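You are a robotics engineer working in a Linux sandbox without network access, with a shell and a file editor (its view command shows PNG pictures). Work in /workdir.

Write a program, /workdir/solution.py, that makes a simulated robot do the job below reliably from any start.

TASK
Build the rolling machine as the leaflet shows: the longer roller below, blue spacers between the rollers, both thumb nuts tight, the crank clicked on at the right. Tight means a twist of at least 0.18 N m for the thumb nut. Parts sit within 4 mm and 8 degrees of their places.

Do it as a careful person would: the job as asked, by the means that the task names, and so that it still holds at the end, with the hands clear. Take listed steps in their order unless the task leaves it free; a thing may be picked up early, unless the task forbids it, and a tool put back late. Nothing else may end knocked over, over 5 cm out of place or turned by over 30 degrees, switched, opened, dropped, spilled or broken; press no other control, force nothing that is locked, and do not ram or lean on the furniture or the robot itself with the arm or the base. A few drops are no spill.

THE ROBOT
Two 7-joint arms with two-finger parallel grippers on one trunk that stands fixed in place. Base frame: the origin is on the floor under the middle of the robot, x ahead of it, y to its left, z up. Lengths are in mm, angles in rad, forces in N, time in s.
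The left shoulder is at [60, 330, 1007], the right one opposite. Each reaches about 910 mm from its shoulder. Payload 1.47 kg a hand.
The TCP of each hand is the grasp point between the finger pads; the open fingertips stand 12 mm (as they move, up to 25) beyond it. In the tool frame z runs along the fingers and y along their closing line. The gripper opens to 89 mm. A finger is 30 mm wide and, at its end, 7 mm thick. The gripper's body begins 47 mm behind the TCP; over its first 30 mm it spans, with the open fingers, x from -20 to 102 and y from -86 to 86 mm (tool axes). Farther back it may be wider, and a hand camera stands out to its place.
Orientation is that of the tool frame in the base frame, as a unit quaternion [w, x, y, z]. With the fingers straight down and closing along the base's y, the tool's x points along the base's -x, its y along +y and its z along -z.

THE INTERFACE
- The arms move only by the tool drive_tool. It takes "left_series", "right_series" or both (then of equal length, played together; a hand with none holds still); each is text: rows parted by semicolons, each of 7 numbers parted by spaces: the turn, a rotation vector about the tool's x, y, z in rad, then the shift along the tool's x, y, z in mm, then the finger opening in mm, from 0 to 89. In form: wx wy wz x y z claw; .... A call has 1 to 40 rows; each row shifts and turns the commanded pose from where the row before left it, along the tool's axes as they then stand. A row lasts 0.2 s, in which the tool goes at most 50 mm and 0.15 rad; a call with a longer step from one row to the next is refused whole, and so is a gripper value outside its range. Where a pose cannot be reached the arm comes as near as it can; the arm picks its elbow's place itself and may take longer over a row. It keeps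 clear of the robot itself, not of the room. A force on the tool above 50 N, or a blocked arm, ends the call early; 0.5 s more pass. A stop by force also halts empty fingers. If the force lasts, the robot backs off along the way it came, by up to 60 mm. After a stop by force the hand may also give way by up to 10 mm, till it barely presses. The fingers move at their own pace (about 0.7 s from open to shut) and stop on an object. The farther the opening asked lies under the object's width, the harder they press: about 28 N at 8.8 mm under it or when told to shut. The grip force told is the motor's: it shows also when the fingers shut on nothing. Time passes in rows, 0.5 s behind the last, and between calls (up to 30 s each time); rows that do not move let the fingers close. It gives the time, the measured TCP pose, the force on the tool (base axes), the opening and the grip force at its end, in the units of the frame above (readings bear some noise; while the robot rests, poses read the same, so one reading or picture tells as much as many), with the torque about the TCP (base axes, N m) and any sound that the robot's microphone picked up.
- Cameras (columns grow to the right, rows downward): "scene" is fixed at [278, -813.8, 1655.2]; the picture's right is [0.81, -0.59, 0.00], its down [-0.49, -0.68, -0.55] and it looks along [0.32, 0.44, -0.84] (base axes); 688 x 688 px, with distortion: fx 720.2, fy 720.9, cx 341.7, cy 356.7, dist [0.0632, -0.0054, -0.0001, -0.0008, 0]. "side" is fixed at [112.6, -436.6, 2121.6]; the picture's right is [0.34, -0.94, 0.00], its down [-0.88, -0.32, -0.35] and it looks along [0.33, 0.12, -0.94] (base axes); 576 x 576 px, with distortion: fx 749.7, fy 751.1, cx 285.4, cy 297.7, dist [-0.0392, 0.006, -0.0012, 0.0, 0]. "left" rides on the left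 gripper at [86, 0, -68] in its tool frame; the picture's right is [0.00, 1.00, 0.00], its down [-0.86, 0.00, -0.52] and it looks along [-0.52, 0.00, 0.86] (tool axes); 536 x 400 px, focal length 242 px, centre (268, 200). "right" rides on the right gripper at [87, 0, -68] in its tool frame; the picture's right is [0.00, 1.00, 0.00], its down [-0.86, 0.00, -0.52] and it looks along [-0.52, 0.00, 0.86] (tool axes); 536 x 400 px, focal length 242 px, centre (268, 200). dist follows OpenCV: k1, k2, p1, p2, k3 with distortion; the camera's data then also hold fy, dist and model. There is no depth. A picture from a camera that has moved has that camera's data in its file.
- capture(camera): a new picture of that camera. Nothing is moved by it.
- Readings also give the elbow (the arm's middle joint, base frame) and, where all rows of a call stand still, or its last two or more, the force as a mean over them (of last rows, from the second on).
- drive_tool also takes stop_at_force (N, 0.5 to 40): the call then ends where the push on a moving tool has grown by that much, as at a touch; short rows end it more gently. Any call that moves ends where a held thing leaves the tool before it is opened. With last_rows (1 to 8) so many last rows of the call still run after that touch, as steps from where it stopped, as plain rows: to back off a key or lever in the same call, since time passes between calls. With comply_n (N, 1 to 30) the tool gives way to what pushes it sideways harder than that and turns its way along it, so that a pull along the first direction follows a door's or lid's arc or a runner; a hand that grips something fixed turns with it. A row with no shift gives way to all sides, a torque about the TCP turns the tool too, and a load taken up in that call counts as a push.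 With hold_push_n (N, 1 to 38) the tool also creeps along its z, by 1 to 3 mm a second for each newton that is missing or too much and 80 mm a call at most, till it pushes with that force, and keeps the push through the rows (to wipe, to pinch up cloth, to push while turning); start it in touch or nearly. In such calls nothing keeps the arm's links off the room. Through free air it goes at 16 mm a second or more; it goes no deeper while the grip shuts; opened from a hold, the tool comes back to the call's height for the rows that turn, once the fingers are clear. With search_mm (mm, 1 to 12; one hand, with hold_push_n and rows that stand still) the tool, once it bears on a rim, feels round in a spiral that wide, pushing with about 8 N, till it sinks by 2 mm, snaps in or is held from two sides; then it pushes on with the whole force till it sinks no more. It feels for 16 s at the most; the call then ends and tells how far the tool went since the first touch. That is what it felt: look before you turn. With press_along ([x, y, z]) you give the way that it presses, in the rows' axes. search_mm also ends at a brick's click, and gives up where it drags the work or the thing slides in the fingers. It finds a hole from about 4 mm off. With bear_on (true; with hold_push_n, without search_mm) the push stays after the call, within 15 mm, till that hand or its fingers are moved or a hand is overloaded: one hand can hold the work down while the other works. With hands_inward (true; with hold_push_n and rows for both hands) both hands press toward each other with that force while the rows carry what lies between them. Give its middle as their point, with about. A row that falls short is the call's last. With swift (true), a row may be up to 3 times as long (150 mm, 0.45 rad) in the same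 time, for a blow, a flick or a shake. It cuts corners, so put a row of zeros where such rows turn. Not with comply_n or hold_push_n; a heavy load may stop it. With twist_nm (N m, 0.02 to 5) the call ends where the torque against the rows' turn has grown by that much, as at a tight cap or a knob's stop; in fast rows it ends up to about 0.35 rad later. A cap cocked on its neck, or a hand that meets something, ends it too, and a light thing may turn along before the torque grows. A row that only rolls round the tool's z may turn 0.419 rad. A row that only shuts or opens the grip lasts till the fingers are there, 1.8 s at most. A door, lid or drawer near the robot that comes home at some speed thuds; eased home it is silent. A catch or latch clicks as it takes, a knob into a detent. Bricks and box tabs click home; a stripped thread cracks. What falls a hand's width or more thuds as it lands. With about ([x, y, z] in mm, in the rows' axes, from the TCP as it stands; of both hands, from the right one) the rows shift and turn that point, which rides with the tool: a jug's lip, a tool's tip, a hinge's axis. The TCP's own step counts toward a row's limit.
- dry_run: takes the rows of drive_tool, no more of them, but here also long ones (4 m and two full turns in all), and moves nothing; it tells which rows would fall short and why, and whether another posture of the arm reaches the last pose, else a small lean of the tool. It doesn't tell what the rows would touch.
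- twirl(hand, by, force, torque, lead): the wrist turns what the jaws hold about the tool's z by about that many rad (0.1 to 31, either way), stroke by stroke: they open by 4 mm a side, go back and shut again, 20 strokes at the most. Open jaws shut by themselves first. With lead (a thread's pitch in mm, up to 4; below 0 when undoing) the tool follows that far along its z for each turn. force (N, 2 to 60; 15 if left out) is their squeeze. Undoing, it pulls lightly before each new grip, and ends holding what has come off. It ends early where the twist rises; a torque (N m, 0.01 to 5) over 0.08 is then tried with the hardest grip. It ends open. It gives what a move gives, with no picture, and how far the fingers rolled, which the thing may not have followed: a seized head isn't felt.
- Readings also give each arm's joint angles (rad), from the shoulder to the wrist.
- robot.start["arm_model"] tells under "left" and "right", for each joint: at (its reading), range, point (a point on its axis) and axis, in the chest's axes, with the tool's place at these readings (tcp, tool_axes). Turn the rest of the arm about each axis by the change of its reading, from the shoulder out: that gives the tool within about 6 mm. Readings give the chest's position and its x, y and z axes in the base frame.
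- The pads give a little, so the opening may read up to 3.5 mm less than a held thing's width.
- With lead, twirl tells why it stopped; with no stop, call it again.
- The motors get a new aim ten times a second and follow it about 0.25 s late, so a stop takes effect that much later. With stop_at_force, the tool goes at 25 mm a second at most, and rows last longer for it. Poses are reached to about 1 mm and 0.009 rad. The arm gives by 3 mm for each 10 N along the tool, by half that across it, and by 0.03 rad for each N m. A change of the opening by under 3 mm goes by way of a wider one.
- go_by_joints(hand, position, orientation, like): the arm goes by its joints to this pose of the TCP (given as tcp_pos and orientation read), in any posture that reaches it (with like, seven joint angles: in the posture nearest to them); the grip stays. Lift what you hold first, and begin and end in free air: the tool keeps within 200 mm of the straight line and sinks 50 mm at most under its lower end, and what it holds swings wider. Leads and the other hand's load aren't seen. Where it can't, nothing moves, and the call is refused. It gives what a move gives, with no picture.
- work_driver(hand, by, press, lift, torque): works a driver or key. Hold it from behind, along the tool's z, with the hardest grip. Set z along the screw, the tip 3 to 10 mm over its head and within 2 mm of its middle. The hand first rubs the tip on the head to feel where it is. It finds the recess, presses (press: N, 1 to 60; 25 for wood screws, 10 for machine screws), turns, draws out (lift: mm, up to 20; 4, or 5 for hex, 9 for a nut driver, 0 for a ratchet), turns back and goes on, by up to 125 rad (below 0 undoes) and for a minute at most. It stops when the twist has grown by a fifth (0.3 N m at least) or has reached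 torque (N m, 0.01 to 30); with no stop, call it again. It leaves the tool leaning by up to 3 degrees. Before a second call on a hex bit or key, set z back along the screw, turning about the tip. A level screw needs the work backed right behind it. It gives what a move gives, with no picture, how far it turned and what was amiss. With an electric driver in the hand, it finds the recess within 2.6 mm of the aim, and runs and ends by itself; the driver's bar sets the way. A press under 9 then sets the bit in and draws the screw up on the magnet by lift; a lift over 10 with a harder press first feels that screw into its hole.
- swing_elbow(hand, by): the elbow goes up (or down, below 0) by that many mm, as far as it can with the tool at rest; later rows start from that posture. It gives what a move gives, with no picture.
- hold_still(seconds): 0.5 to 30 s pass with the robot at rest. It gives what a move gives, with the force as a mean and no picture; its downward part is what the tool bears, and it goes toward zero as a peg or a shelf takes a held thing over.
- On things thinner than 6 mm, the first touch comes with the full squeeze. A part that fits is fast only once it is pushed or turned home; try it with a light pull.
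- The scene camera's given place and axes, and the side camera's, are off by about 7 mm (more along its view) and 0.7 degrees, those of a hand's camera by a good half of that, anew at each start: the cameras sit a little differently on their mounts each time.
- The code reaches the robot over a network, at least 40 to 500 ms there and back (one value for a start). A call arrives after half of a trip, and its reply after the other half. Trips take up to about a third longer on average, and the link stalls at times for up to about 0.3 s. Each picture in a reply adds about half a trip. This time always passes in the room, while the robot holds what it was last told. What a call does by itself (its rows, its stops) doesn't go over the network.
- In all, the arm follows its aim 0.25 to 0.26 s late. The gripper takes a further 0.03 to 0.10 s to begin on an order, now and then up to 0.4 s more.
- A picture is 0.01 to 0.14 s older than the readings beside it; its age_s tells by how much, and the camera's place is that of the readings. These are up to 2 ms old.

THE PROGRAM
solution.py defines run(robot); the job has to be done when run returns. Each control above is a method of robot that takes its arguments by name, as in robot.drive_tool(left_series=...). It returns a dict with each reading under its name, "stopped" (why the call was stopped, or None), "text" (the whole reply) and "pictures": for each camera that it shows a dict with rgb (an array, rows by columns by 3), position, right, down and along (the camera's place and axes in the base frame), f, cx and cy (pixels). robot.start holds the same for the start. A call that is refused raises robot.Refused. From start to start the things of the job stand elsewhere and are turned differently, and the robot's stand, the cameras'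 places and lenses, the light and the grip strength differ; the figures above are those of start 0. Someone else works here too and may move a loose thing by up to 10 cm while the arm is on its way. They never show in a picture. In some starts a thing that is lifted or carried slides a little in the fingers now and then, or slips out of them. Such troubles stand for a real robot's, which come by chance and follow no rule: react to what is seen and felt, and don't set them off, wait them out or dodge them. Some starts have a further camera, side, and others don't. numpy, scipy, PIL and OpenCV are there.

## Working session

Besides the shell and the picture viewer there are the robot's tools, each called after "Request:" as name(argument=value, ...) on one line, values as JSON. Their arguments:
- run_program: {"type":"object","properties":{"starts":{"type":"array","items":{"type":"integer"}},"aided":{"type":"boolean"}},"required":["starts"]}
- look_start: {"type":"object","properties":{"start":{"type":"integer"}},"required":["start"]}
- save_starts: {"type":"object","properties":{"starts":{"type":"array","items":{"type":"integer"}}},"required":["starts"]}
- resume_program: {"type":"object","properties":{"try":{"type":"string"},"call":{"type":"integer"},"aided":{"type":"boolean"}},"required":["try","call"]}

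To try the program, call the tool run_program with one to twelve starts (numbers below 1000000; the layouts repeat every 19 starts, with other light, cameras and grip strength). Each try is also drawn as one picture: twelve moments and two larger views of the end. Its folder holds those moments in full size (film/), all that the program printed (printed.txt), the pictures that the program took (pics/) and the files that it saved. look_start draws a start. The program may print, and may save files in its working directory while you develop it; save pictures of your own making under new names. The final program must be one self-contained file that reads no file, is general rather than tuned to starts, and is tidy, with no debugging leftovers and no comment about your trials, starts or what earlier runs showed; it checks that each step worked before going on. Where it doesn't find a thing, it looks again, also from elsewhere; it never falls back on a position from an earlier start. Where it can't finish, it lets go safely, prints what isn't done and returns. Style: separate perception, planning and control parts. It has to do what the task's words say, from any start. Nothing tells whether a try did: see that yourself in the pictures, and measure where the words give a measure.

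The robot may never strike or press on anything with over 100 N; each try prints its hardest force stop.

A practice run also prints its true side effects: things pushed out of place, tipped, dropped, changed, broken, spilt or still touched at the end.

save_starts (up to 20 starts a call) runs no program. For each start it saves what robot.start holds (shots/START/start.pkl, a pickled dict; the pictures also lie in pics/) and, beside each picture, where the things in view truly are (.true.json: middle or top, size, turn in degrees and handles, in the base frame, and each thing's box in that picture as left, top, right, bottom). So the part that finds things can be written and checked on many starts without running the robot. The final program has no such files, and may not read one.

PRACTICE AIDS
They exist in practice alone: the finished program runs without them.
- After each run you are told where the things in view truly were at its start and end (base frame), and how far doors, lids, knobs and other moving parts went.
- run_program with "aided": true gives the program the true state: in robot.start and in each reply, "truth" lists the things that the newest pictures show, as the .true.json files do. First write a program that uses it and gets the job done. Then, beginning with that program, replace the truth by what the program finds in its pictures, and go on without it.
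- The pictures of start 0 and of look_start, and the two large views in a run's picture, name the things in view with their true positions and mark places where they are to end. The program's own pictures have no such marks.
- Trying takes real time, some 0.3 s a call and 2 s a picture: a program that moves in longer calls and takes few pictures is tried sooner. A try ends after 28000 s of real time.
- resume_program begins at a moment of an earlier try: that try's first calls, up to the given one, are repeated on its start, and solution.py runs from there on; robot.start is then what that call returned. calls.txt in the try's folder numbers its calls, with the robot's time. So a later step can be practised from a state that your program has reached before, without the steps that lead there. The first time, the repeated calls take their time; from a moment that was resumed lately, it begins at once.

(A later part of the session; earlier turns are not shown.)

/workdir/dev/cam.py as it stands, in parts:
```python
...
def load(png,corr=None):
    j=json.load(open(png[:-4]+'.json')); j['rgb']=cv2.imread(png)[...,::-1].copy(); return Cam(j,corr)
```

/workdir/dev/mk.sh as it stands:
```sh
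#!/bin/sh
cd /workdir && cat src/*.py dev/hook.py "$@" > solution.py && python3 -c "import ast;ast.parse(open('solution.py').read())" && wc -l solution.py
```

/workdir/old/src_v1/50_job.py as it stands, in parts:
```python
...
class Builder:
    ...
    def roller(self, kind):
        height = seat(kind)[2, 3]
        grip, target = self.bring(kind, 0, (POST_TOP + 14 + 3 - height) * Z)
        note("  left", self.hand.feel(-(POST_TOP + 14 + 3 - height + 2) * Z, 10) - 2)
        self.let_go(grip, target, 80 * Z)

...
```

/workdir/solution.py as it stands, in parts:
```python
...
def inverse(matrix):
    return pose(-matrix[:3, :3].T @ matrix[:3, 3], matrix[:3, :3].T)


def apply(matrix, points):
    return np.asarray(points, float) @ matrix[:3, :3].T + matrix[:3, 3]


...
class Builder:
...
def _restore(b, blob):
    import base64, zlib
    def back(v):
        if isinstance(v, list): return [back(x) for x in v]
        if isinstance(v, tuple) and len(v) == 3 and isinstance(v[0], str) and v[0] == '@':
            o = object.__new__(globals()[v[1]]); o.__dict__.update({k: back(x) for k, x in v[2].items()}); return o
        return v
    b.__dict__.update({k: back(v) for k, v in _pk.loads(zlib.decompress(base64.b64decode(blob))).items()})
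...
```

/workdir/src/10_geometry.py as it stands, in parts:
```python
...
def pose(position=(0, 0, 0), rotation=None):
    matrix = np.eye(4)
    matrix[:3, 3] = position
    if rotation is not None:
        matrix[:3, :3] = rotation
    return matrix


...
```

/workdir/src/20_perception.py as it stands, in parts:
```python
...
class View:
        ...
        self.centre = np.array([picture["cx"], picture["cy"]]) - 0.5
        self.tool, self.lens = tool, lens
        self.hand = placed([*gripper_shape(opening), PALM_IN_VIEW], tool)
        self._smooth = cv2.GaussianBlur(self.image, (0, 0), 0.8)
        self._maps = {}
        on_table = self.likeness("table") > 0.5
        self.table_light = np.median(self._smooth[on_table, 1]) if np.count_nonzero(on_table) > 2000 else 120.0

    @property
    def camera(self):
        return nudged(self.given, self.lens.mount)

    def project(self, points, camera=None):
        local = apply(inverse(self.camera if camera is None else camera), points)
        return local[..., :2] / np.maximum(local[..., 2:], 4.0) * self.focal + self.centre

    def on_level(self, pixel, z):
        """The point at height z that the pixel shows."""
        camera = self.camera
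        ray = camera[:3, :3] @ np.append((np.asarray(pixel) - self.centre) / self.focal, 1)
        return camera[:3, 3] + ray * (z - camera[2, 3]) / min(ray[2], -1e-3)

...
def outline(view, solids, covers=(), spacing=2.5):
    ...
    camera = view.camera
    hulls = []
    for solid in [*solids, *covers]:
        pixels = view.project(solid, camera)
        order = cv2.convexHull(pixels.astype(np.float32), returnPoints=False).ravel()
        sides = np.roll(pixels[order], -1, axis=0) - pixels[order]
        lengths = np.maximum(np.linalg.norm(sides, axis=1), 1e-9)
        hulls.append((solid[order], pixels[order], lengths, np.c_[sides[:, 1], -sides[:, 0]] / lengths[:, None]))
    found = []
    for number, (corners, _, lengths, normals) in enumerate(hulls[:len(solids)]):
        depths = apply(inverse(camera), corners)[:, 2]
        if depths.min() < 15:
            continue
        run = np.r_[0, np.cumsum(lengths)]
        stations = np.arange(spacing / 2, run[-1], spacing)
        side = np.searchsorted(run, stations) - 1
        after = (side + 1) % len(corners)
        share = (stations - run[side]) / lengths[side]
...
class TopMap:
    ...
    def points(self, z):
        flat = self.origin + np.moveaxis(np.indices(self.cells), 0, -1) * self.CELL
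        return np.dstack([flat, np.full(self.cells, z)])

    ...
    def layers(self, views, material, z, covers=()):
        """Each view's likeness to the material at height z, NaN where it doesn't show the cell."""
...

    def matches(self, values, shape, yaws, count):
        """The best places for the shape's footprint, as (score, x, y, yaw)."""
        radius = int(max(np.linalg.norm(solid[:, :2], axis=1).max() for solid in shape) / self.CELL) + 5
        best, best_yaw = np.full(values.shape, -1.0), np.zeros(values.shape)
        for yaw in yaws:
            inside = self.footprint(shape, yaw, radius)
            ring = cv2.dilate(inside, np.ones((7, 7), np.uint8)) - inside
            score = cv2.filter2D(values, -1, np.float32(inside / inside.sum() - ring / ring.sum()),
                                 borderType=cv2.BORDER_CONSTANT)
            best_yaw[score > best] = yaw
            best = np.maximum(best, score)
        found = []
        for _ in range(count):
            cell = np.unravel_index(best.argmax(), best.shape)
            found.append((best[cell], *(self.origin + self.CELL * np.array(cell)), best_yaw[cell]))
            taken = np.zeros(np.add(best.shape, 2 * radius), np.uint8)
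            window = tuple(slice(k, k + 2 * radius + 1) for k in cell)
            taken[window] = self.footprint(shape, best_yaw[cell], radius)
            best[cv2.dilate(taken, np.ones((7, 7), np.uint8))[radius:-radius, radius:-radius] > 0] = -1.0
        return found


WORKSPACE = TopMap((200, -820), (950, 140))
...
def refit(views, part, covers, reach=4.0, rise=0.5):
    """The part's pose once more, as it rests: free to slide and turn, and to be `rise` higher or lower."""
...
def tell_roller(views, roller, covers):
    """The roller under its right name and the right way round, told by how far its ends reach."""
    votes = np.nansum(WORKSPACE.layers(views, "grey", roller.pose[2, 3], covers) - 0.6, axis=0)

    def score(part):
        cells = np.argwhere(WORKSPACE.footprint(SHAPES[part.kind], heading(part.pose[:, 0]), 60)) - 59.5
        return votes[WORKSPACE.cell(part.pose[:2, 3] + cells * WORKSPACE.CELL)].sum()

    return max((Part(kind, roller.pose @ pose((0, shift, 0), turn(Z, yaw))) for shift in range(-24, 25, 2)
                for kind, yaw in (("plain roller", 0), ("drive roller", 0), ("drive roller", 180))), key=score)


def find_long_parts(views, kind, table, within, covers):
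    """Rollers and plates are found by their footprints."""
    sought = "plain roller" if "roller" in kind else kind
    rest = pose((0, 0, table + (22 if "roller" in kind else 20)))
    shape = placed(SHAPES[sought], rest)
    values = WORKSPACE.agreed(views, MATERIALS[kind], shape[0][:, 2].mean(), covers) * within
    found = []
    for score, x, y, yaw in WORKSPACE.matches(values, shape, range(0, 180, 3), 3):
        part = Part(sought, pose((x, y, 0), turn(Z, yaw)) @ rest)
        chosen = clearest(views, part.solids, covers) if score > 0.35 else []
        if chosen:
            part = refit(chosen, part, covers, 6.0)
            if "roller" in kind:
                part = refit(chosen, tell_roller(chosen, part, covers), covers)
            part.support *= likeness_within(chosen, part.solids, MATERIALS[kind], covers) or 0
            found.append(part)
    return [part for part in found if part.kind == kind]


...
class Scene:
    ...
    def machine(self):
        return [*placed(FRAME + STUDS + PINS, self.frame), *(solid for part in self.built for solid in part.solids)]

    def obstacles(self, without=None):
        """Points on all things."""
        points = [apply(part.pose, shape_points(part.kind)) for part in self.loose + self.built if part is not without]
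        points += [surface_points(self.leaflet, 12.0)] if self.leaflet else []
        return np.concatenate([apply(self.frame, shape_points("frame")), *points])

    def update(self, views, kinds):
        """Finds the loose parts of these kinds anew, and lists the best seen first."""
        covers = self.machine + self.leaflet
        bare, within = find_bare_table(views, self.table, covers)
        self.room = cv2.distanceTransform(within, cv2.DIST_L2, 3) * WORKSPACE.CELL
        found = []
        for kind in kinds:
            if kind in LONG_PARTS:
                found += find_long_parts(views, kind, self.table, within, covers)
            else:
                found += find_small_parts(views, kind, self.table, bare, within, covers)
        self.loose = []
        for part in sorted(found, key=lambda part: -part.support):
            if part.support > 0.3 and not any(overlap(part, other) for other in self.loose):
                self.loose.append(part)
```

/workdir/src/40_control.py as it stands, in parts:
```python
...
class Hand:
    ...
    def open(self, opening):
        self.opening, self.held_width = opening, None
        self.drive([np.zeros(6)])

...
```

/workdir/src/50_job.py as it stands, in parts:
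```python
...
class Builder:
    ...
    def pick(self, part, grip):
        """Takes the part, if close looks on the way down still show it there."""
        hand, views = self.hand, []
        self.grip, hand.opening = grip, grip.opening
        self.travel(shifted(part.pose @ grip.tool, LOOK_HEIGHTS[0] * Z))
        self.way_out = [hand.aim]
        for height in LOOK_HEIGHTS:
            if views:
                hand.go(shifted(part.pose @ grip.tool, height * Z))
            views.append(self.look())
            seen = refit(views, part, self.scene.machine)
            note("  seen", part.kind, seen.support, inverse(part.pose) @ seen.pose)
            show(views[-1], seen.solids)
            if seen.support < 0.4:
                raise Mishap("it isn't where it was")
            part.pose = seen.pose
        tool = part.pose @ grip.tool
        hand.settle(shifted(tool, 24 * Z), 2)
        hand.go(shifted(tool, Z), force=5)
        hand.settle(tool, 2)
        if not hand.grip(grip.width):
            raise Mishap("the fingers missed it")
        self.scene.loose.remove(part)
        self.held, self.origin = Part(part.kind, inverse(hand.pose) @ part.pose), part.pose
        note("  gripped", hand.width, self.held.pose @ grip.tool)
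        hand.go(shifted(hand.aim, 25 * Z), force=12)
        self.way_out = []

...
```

View /workdir/pics/a.png

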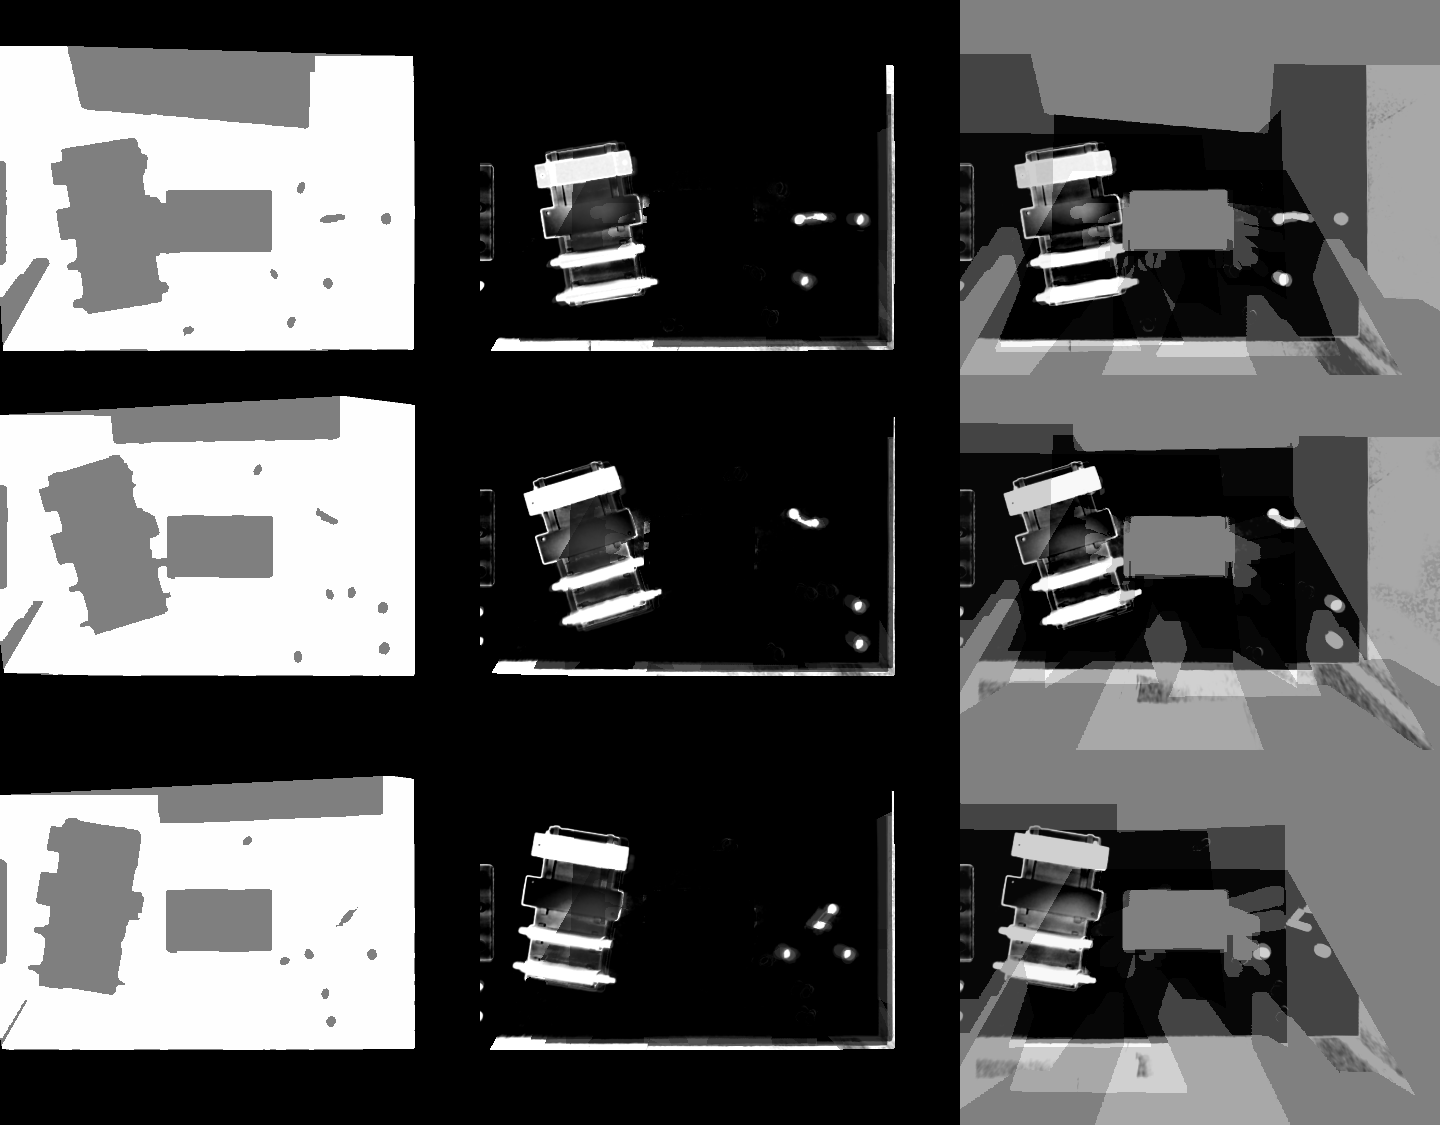

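```bash
cd /workdir && python3 - <<'E'
p='src/20_perception.py'; s=open(p).read()
s=s.replace('''    def matches(self, values, shape, yaws, count):
        """The best places for the shape's footprint, as (score, x, y, yaw)."""''','''    def matches(self, values, shape, yaws, count, allowed=True):
        """The best of the allowed places for the shape's footprint, as (score, x, y, yaw)."""''')
s=s.replace('''            best = np.maximum(best, score)
''','''            best = np.maximum(best, np.where(allowed, score, -1.0))
''')
s=s.replace("def find_long_parts(views, kind, table, within, covers):","def find_long_parts(views, kind, table, allowed, covers):")
s=s.replace("shape[0][:, 2].mean(), covers) * within","shape[0][:, 2].mean(), covers)")
s=s.replace("range(0, 180, 3), 3):","range(0, 180, 3), 4, allowed):")
s=s.replace("find_long_parts(views, kind, self.table, within, covers)","find_long_parts(views, kind, self.table, self.room > 25, covers)")
s=s.replace('''        covers = self.machine + self.leaflet
''','''        covers = self.covers
''')
s=s.replace('''    def obstacles(self''','''    @property
    def covers(self):
        """The solids that may hide a loose part; the base plate is too low for that."""
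        return self.machine[1:] + self.leaflet

    def obstacles(self''')
s=s.replace('''    votes = np.nansum(WORKSPACE.layers(views, "grey", roller.pose[2, 3], covers) - 0.6, axis=0)
''','''    votes = np.nansum(WORKSPACE.layers(views, "grey", roller.pose[2, 3], covers) - 0.6, axis=0) - 0.05
''')
open(p,'w').write(s)
p='src/50_job.py'; s=open(p).read()
s=s.replace("refit(views, part, self.scene.machine)","refit(views, part, self.scene.covers)")
open(p,'w').write(s)
E
cd dev && (python3 t11.py -p -r 009_start{0,1,2,3,4,5} > /tmp/o1 2>&1 & python3 t11.py -p -r 009_start{6,7,8,9,10,11} > /tmp/o2 2>&1; wait; cat /tmp/o1 /tmp/o2 | sed 's/space [-0-9.]* *|* *//g; s/press [-0-9.]* *|* *//g' | grep -v "^t ")
```

```text
009_start0 11 frame [ 609. -299.] 0.2 drive 0.58 plain 0.50 bridg 0.80 feed  0.73 crank 0.61 thumb 0.63 thumb 0.56 | FALSE []
     drive 90 | plain 90 | bridg 90 y0 c0.0 | thumb 0 | thumb 0 | feed  0 y66 c0.0 | crank: MOVE [ 4.  0. 31.] c1.0 to [ -19. -250.] -30 6.9
009_start1 11 frame [ 611. -299.] 0.2 drive 0.60 plain 0.37 bridg 0.86 feed  0.86 crank 0.57 thumb 0.64 thumb 0.79 | FALSE []
     drive 90 | plain 90 | bridg 90 y0 c0.0 | thumb 0 | thumb 0 | feed  0 y-66 c0.0 | crank: MOVE [ 0.  0. 28.] c0.0 to [ -19. -250.] -30 5.6
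009_start2 11 frame [ 511. -249.] 0.1 drive 0.65 plain 0.48 bridg 0.88 feed  0.65 crank 0.60 thumb 0.91 thumb 0.69 | FALSE [('bridge plate', array([ 483., -259.]), np.float64(0.36))]
     drive 90 | plain 90 | bridg 90 y0 c0.0 | thumb 30 | thumb 0 | feed  0 y-66 c0.0 | crank: MOVE [ 4.  0. 31.] c1.0 to [ -20. -250.] -30 10.6
009_start3 11 frame [ 561. -300.] 0.0 drive 0.73 plain 0.49 bridg 0.80 feed  0.89 crank 0.64 thumb 0.71 thumb 0.71 | FALSE []
     drive 90 | plain 90 | pressure block: MOVE [-4.  0. 30.] c1.0 to [ -20. -250.] 150 | bridg 90 y0 c0.0 | thumb 0 | thumb 0 | feed  0 y-66 c0.0 | crank: MOVE [ 0.  0. 28.] c0.0 to [ -20. -250.] -30 12.6
009_start4 11 frame [ 660. -249.] -0.2 drive 0.69 plain 0.44 bridg 0.73 feed  0.78 crank 0.68 thumb 0.58 thumb 0.66 | FALSE []
     drive 90 | plain 90 | bridg 90 y-3 c1.0 | thumb 30 | thumb -0 | feed  -0 y-66 c1.0 | crank: MOVE [-3. -2. 31.] c1.0 to [ -21. -250.] -30 9.1
009_start5 11 frame [ 609. -301.] -0.1 drive 0.66 plain 0.52 bridg 0.89 feed  0.88 crank 0.57 thumb 0.79 thumb 0.77 | FALSE []
     drive 90 | plain 90 | bridg 90 y0 c0.0 | thumb -0 | thumb -0 | feed  -0 y-66 c0.0 | crank -90 2.2
009_start6 11 frame [ 560. -251.] -0.0 drive 0.74 plain 0.40 bridg 0.67 feed  0.80 crank 0.64 thumb 0.67 thumb 0.66 | FALSE []
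     drive 90 | plain 90 | bridg 90 y0 c0.0 | thumb 30 | thumb -0 | feed  -0 y-66 c0.0 | crank -90 2.8
009_start7 11 frame [ 561. -250.] 0.3 drive 0.50 plain 0.53 bridg 0.79 feed  0.75 crank 0.58 thumb 0.79 thumb 0.60 | FALSE []
     drive 90 | plain 90 | bridg 90 y0 c0.0 | thumb 30 | thumb 0 | feed  0 y66 c0.0 | crank -90 3.0
009_start8 11 frame [ 559. -250.] 0.2 drive 0.72 plain 0.52 bridg 0.90 feed  0.80 crank 0.60 thumb 0.66 thumb 0.59 | FALSE []
     drive 90 | plain 90 | bridg 90 y0 c0.0 | thumb 30 | thumb 0 | feed  0 y-66 c0.0 | crank -90 2.3
009_start9 11 frame [ 560. -249.] 0.1 drive 0.54 plain 0.40 bridg 0.89 feed  0.79 crank 0.57 thumb 0.70 thumb 0.76 | FALSE []
     drive 90 | plain 90 | bridg 90 y0 c0.0 | thumb 30 | thumb 0 | feed  0 y-66 c0.0 | crank: MOVE [ 0.  0. 28.] c0.0 to [ -20. -250.] -30 7.7
009_start10 11 frame [ 559. -351.] 0.2 drive 0.64 plain 0.63 bridg 0.89 feed  0.50 crank 0.54 thumb 0.59 thumb 0.61 | FALSE []
     drive -90 | plain -90 | bridg -90 y0 c0.0 | thumb 0 | thumb 0 | feed  0 y-66 c0.0 | crank -90 3.1
009_start11 11 frame [ 510. -299.] 0.2 drive 0.67 plain 0.56 bridg 0.84 feed  0.67 crank 0.60 thumb 0.66 thumb 0.75 | FALSE []
     drive 90 | plain 90 | bridg 90 y0 c0.0 | thumb 0 | thumb 0 | feed  0 y-66 c0.0 | crank: MOVE [ 0.  0. 28.] c0.0 to [ -19. -250.] -30 8.8
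```

```bash
cd /workdir && python3 - <<'E'
p='src/20_perception.py'; s=open(p).read()
s=s.replace('''        found = []
        for kind in kinds:''','''        off_frame = np.any(np.abs(apply(inverse(self.frame), WORKSPACE.points(0))[..., :2]) > (60, 100), axis=-1)
        found = []
        for kind in kinds:''').replace("self.room > 25, covers)","off_frame & (self.room > 25), covers)")
open(p,'w').write(s)
E
cat > dev/res.py <<'E'
# res.py run call [old] -> builds solution.py that resumes with the builder state saved at that call
from off import *
import base64,zlib,os
run,n=sys.argv[1],int(sys.argv[2])
d=pickle.load(open(f'/workdir/runs/{run}/state{n:03d}.pkl','rb'))
if 'scene' not in d:
    room=np.full(WORKSPACE.cells,100,np.float32)
    d=dict(lens=d['lens'],scene=('@','Scene',dict(frame=d['frame'],leaflet=[d['leaflet']],loose=d['loose'],built=d['built'],room=room)))
d.pop('kinematics',None)
blob=base64.b64encode(zlib.compress(pickle.dumps(d))).decode()
open('/workdir/dev/x_res.py','w').write(f'''
_init = Builder.__init__
def _init2(self, robot):
    _init(self, robot); _restore(self, "{blob}"); self.hand.opening = self.hand.width; _n[1] = {n}
Builder.__init__ = _init2
''')
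os.system('/workdir/dev/mk.sh dev/x_res.py '+' '.join(sys.argv[3:]))
E
cd dev && python3 res.py 008_start2 249
```

```text
1456 solution.py
```

Request:
resume_program(try="008_start2", call=249, aided=true)

```text
start 2: the program ran to its end; ended at 803 s after 141 calls; force stops 0; side effects: none; picture: runs/010_start2/film.png
truly, at the start (base frame, mm): drive roller middle [329.0, -52.0, 762.0], turned -167.0 degrees; plain roller middle [395.0, -27.0, 762.0], turned -167.0 degrees; bridge plate middle [472.0, -10.0, 764.0], turned -77.0 degrees; feed plate middle [565.0, 12.0, 768.0], turned -77.0 degrees; gap spacer middle [382.0, -332.0, 747.0], turned -106.0 degrees; pressure block middle [330.0, -258.0, 749.0], turned 68.0 degrees; gap spacer middle [457.0, -400.0, 747.0], turned 37.0 degrees; pressure block middle [383.0, -433.0, 749.0], turned -23.0 degrees; crank middle [521.0, -412.0, 761.0], turned -73.0 degrees; thumb nut middle [313.0, -571.0, 747.0], turned 119.0 degrees; thumb nut middle [454.0, -496.0, 747.0], turned -94.0 degrees; parts rack middle [455.0, -14.0, 750.0], turned -77.0 degrees; chimney middle [455.0, 198.0, 771.0], turned -90.0 degrees; roof spot middle [370.0, 205.0, 746.0], turned -90.0 degrees; window panel middle [465.0, 229.0, 767.0], turned -90.0 degrees; roof spot middle [310.0, 205.0, 746.0], turned -90.0 degrees
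truly, at the end (base frame, mm): drive roller middle [510.0, -258.0, 810.0], turned -180.0 degrees; plain roller middle [511.0, -250.0, 840.0], turned -180.0 degrees; bridge plate middle [510.0, -251.0, 871.0], turned -90.0 degrees; feed plate middle [457.0, -251.0, 826.0], turned -90.0 degrees; gap spacer middle [510.0, -167.0, 825.0], turned 90.0 degrees; pressure block middle [510.0, -167.0, 857.0], turned 90.0 degrees; gap spacer middle [510.0, -333.0, 825.0], turned 90.0 degrees; pressure block middle [510.0, -333.0, 857.0], turned -90.0 degrees; crank middle [510.0, -367.0, 789.0], turned -180.0 degrees; thumb nut middle [529.0, -167.0, 882.0], turned 15.0 degrees; thumb nut middle [451.0, -496.0, 747.0], turned -96.0 degrees; door panel middle [465.0, 329.0, 776.0], turned -90.0 degrees; roof spot middle [310.0, 325.0, 746.0], turned -90.0 degrees; roof spot middle [310.0, 265.0, 746.0], turned -90.0 degrees; roof spot middle [370.0, 325.0, 746.0], turned -90.0 degrees; roof spot middle [370.0, 265.0, 746.0], turned -90.0 degrees
The crank: it isn't where it was.
The crank: it isn't where it was.
The crank: it isn't where it was.
The machine is built.
```

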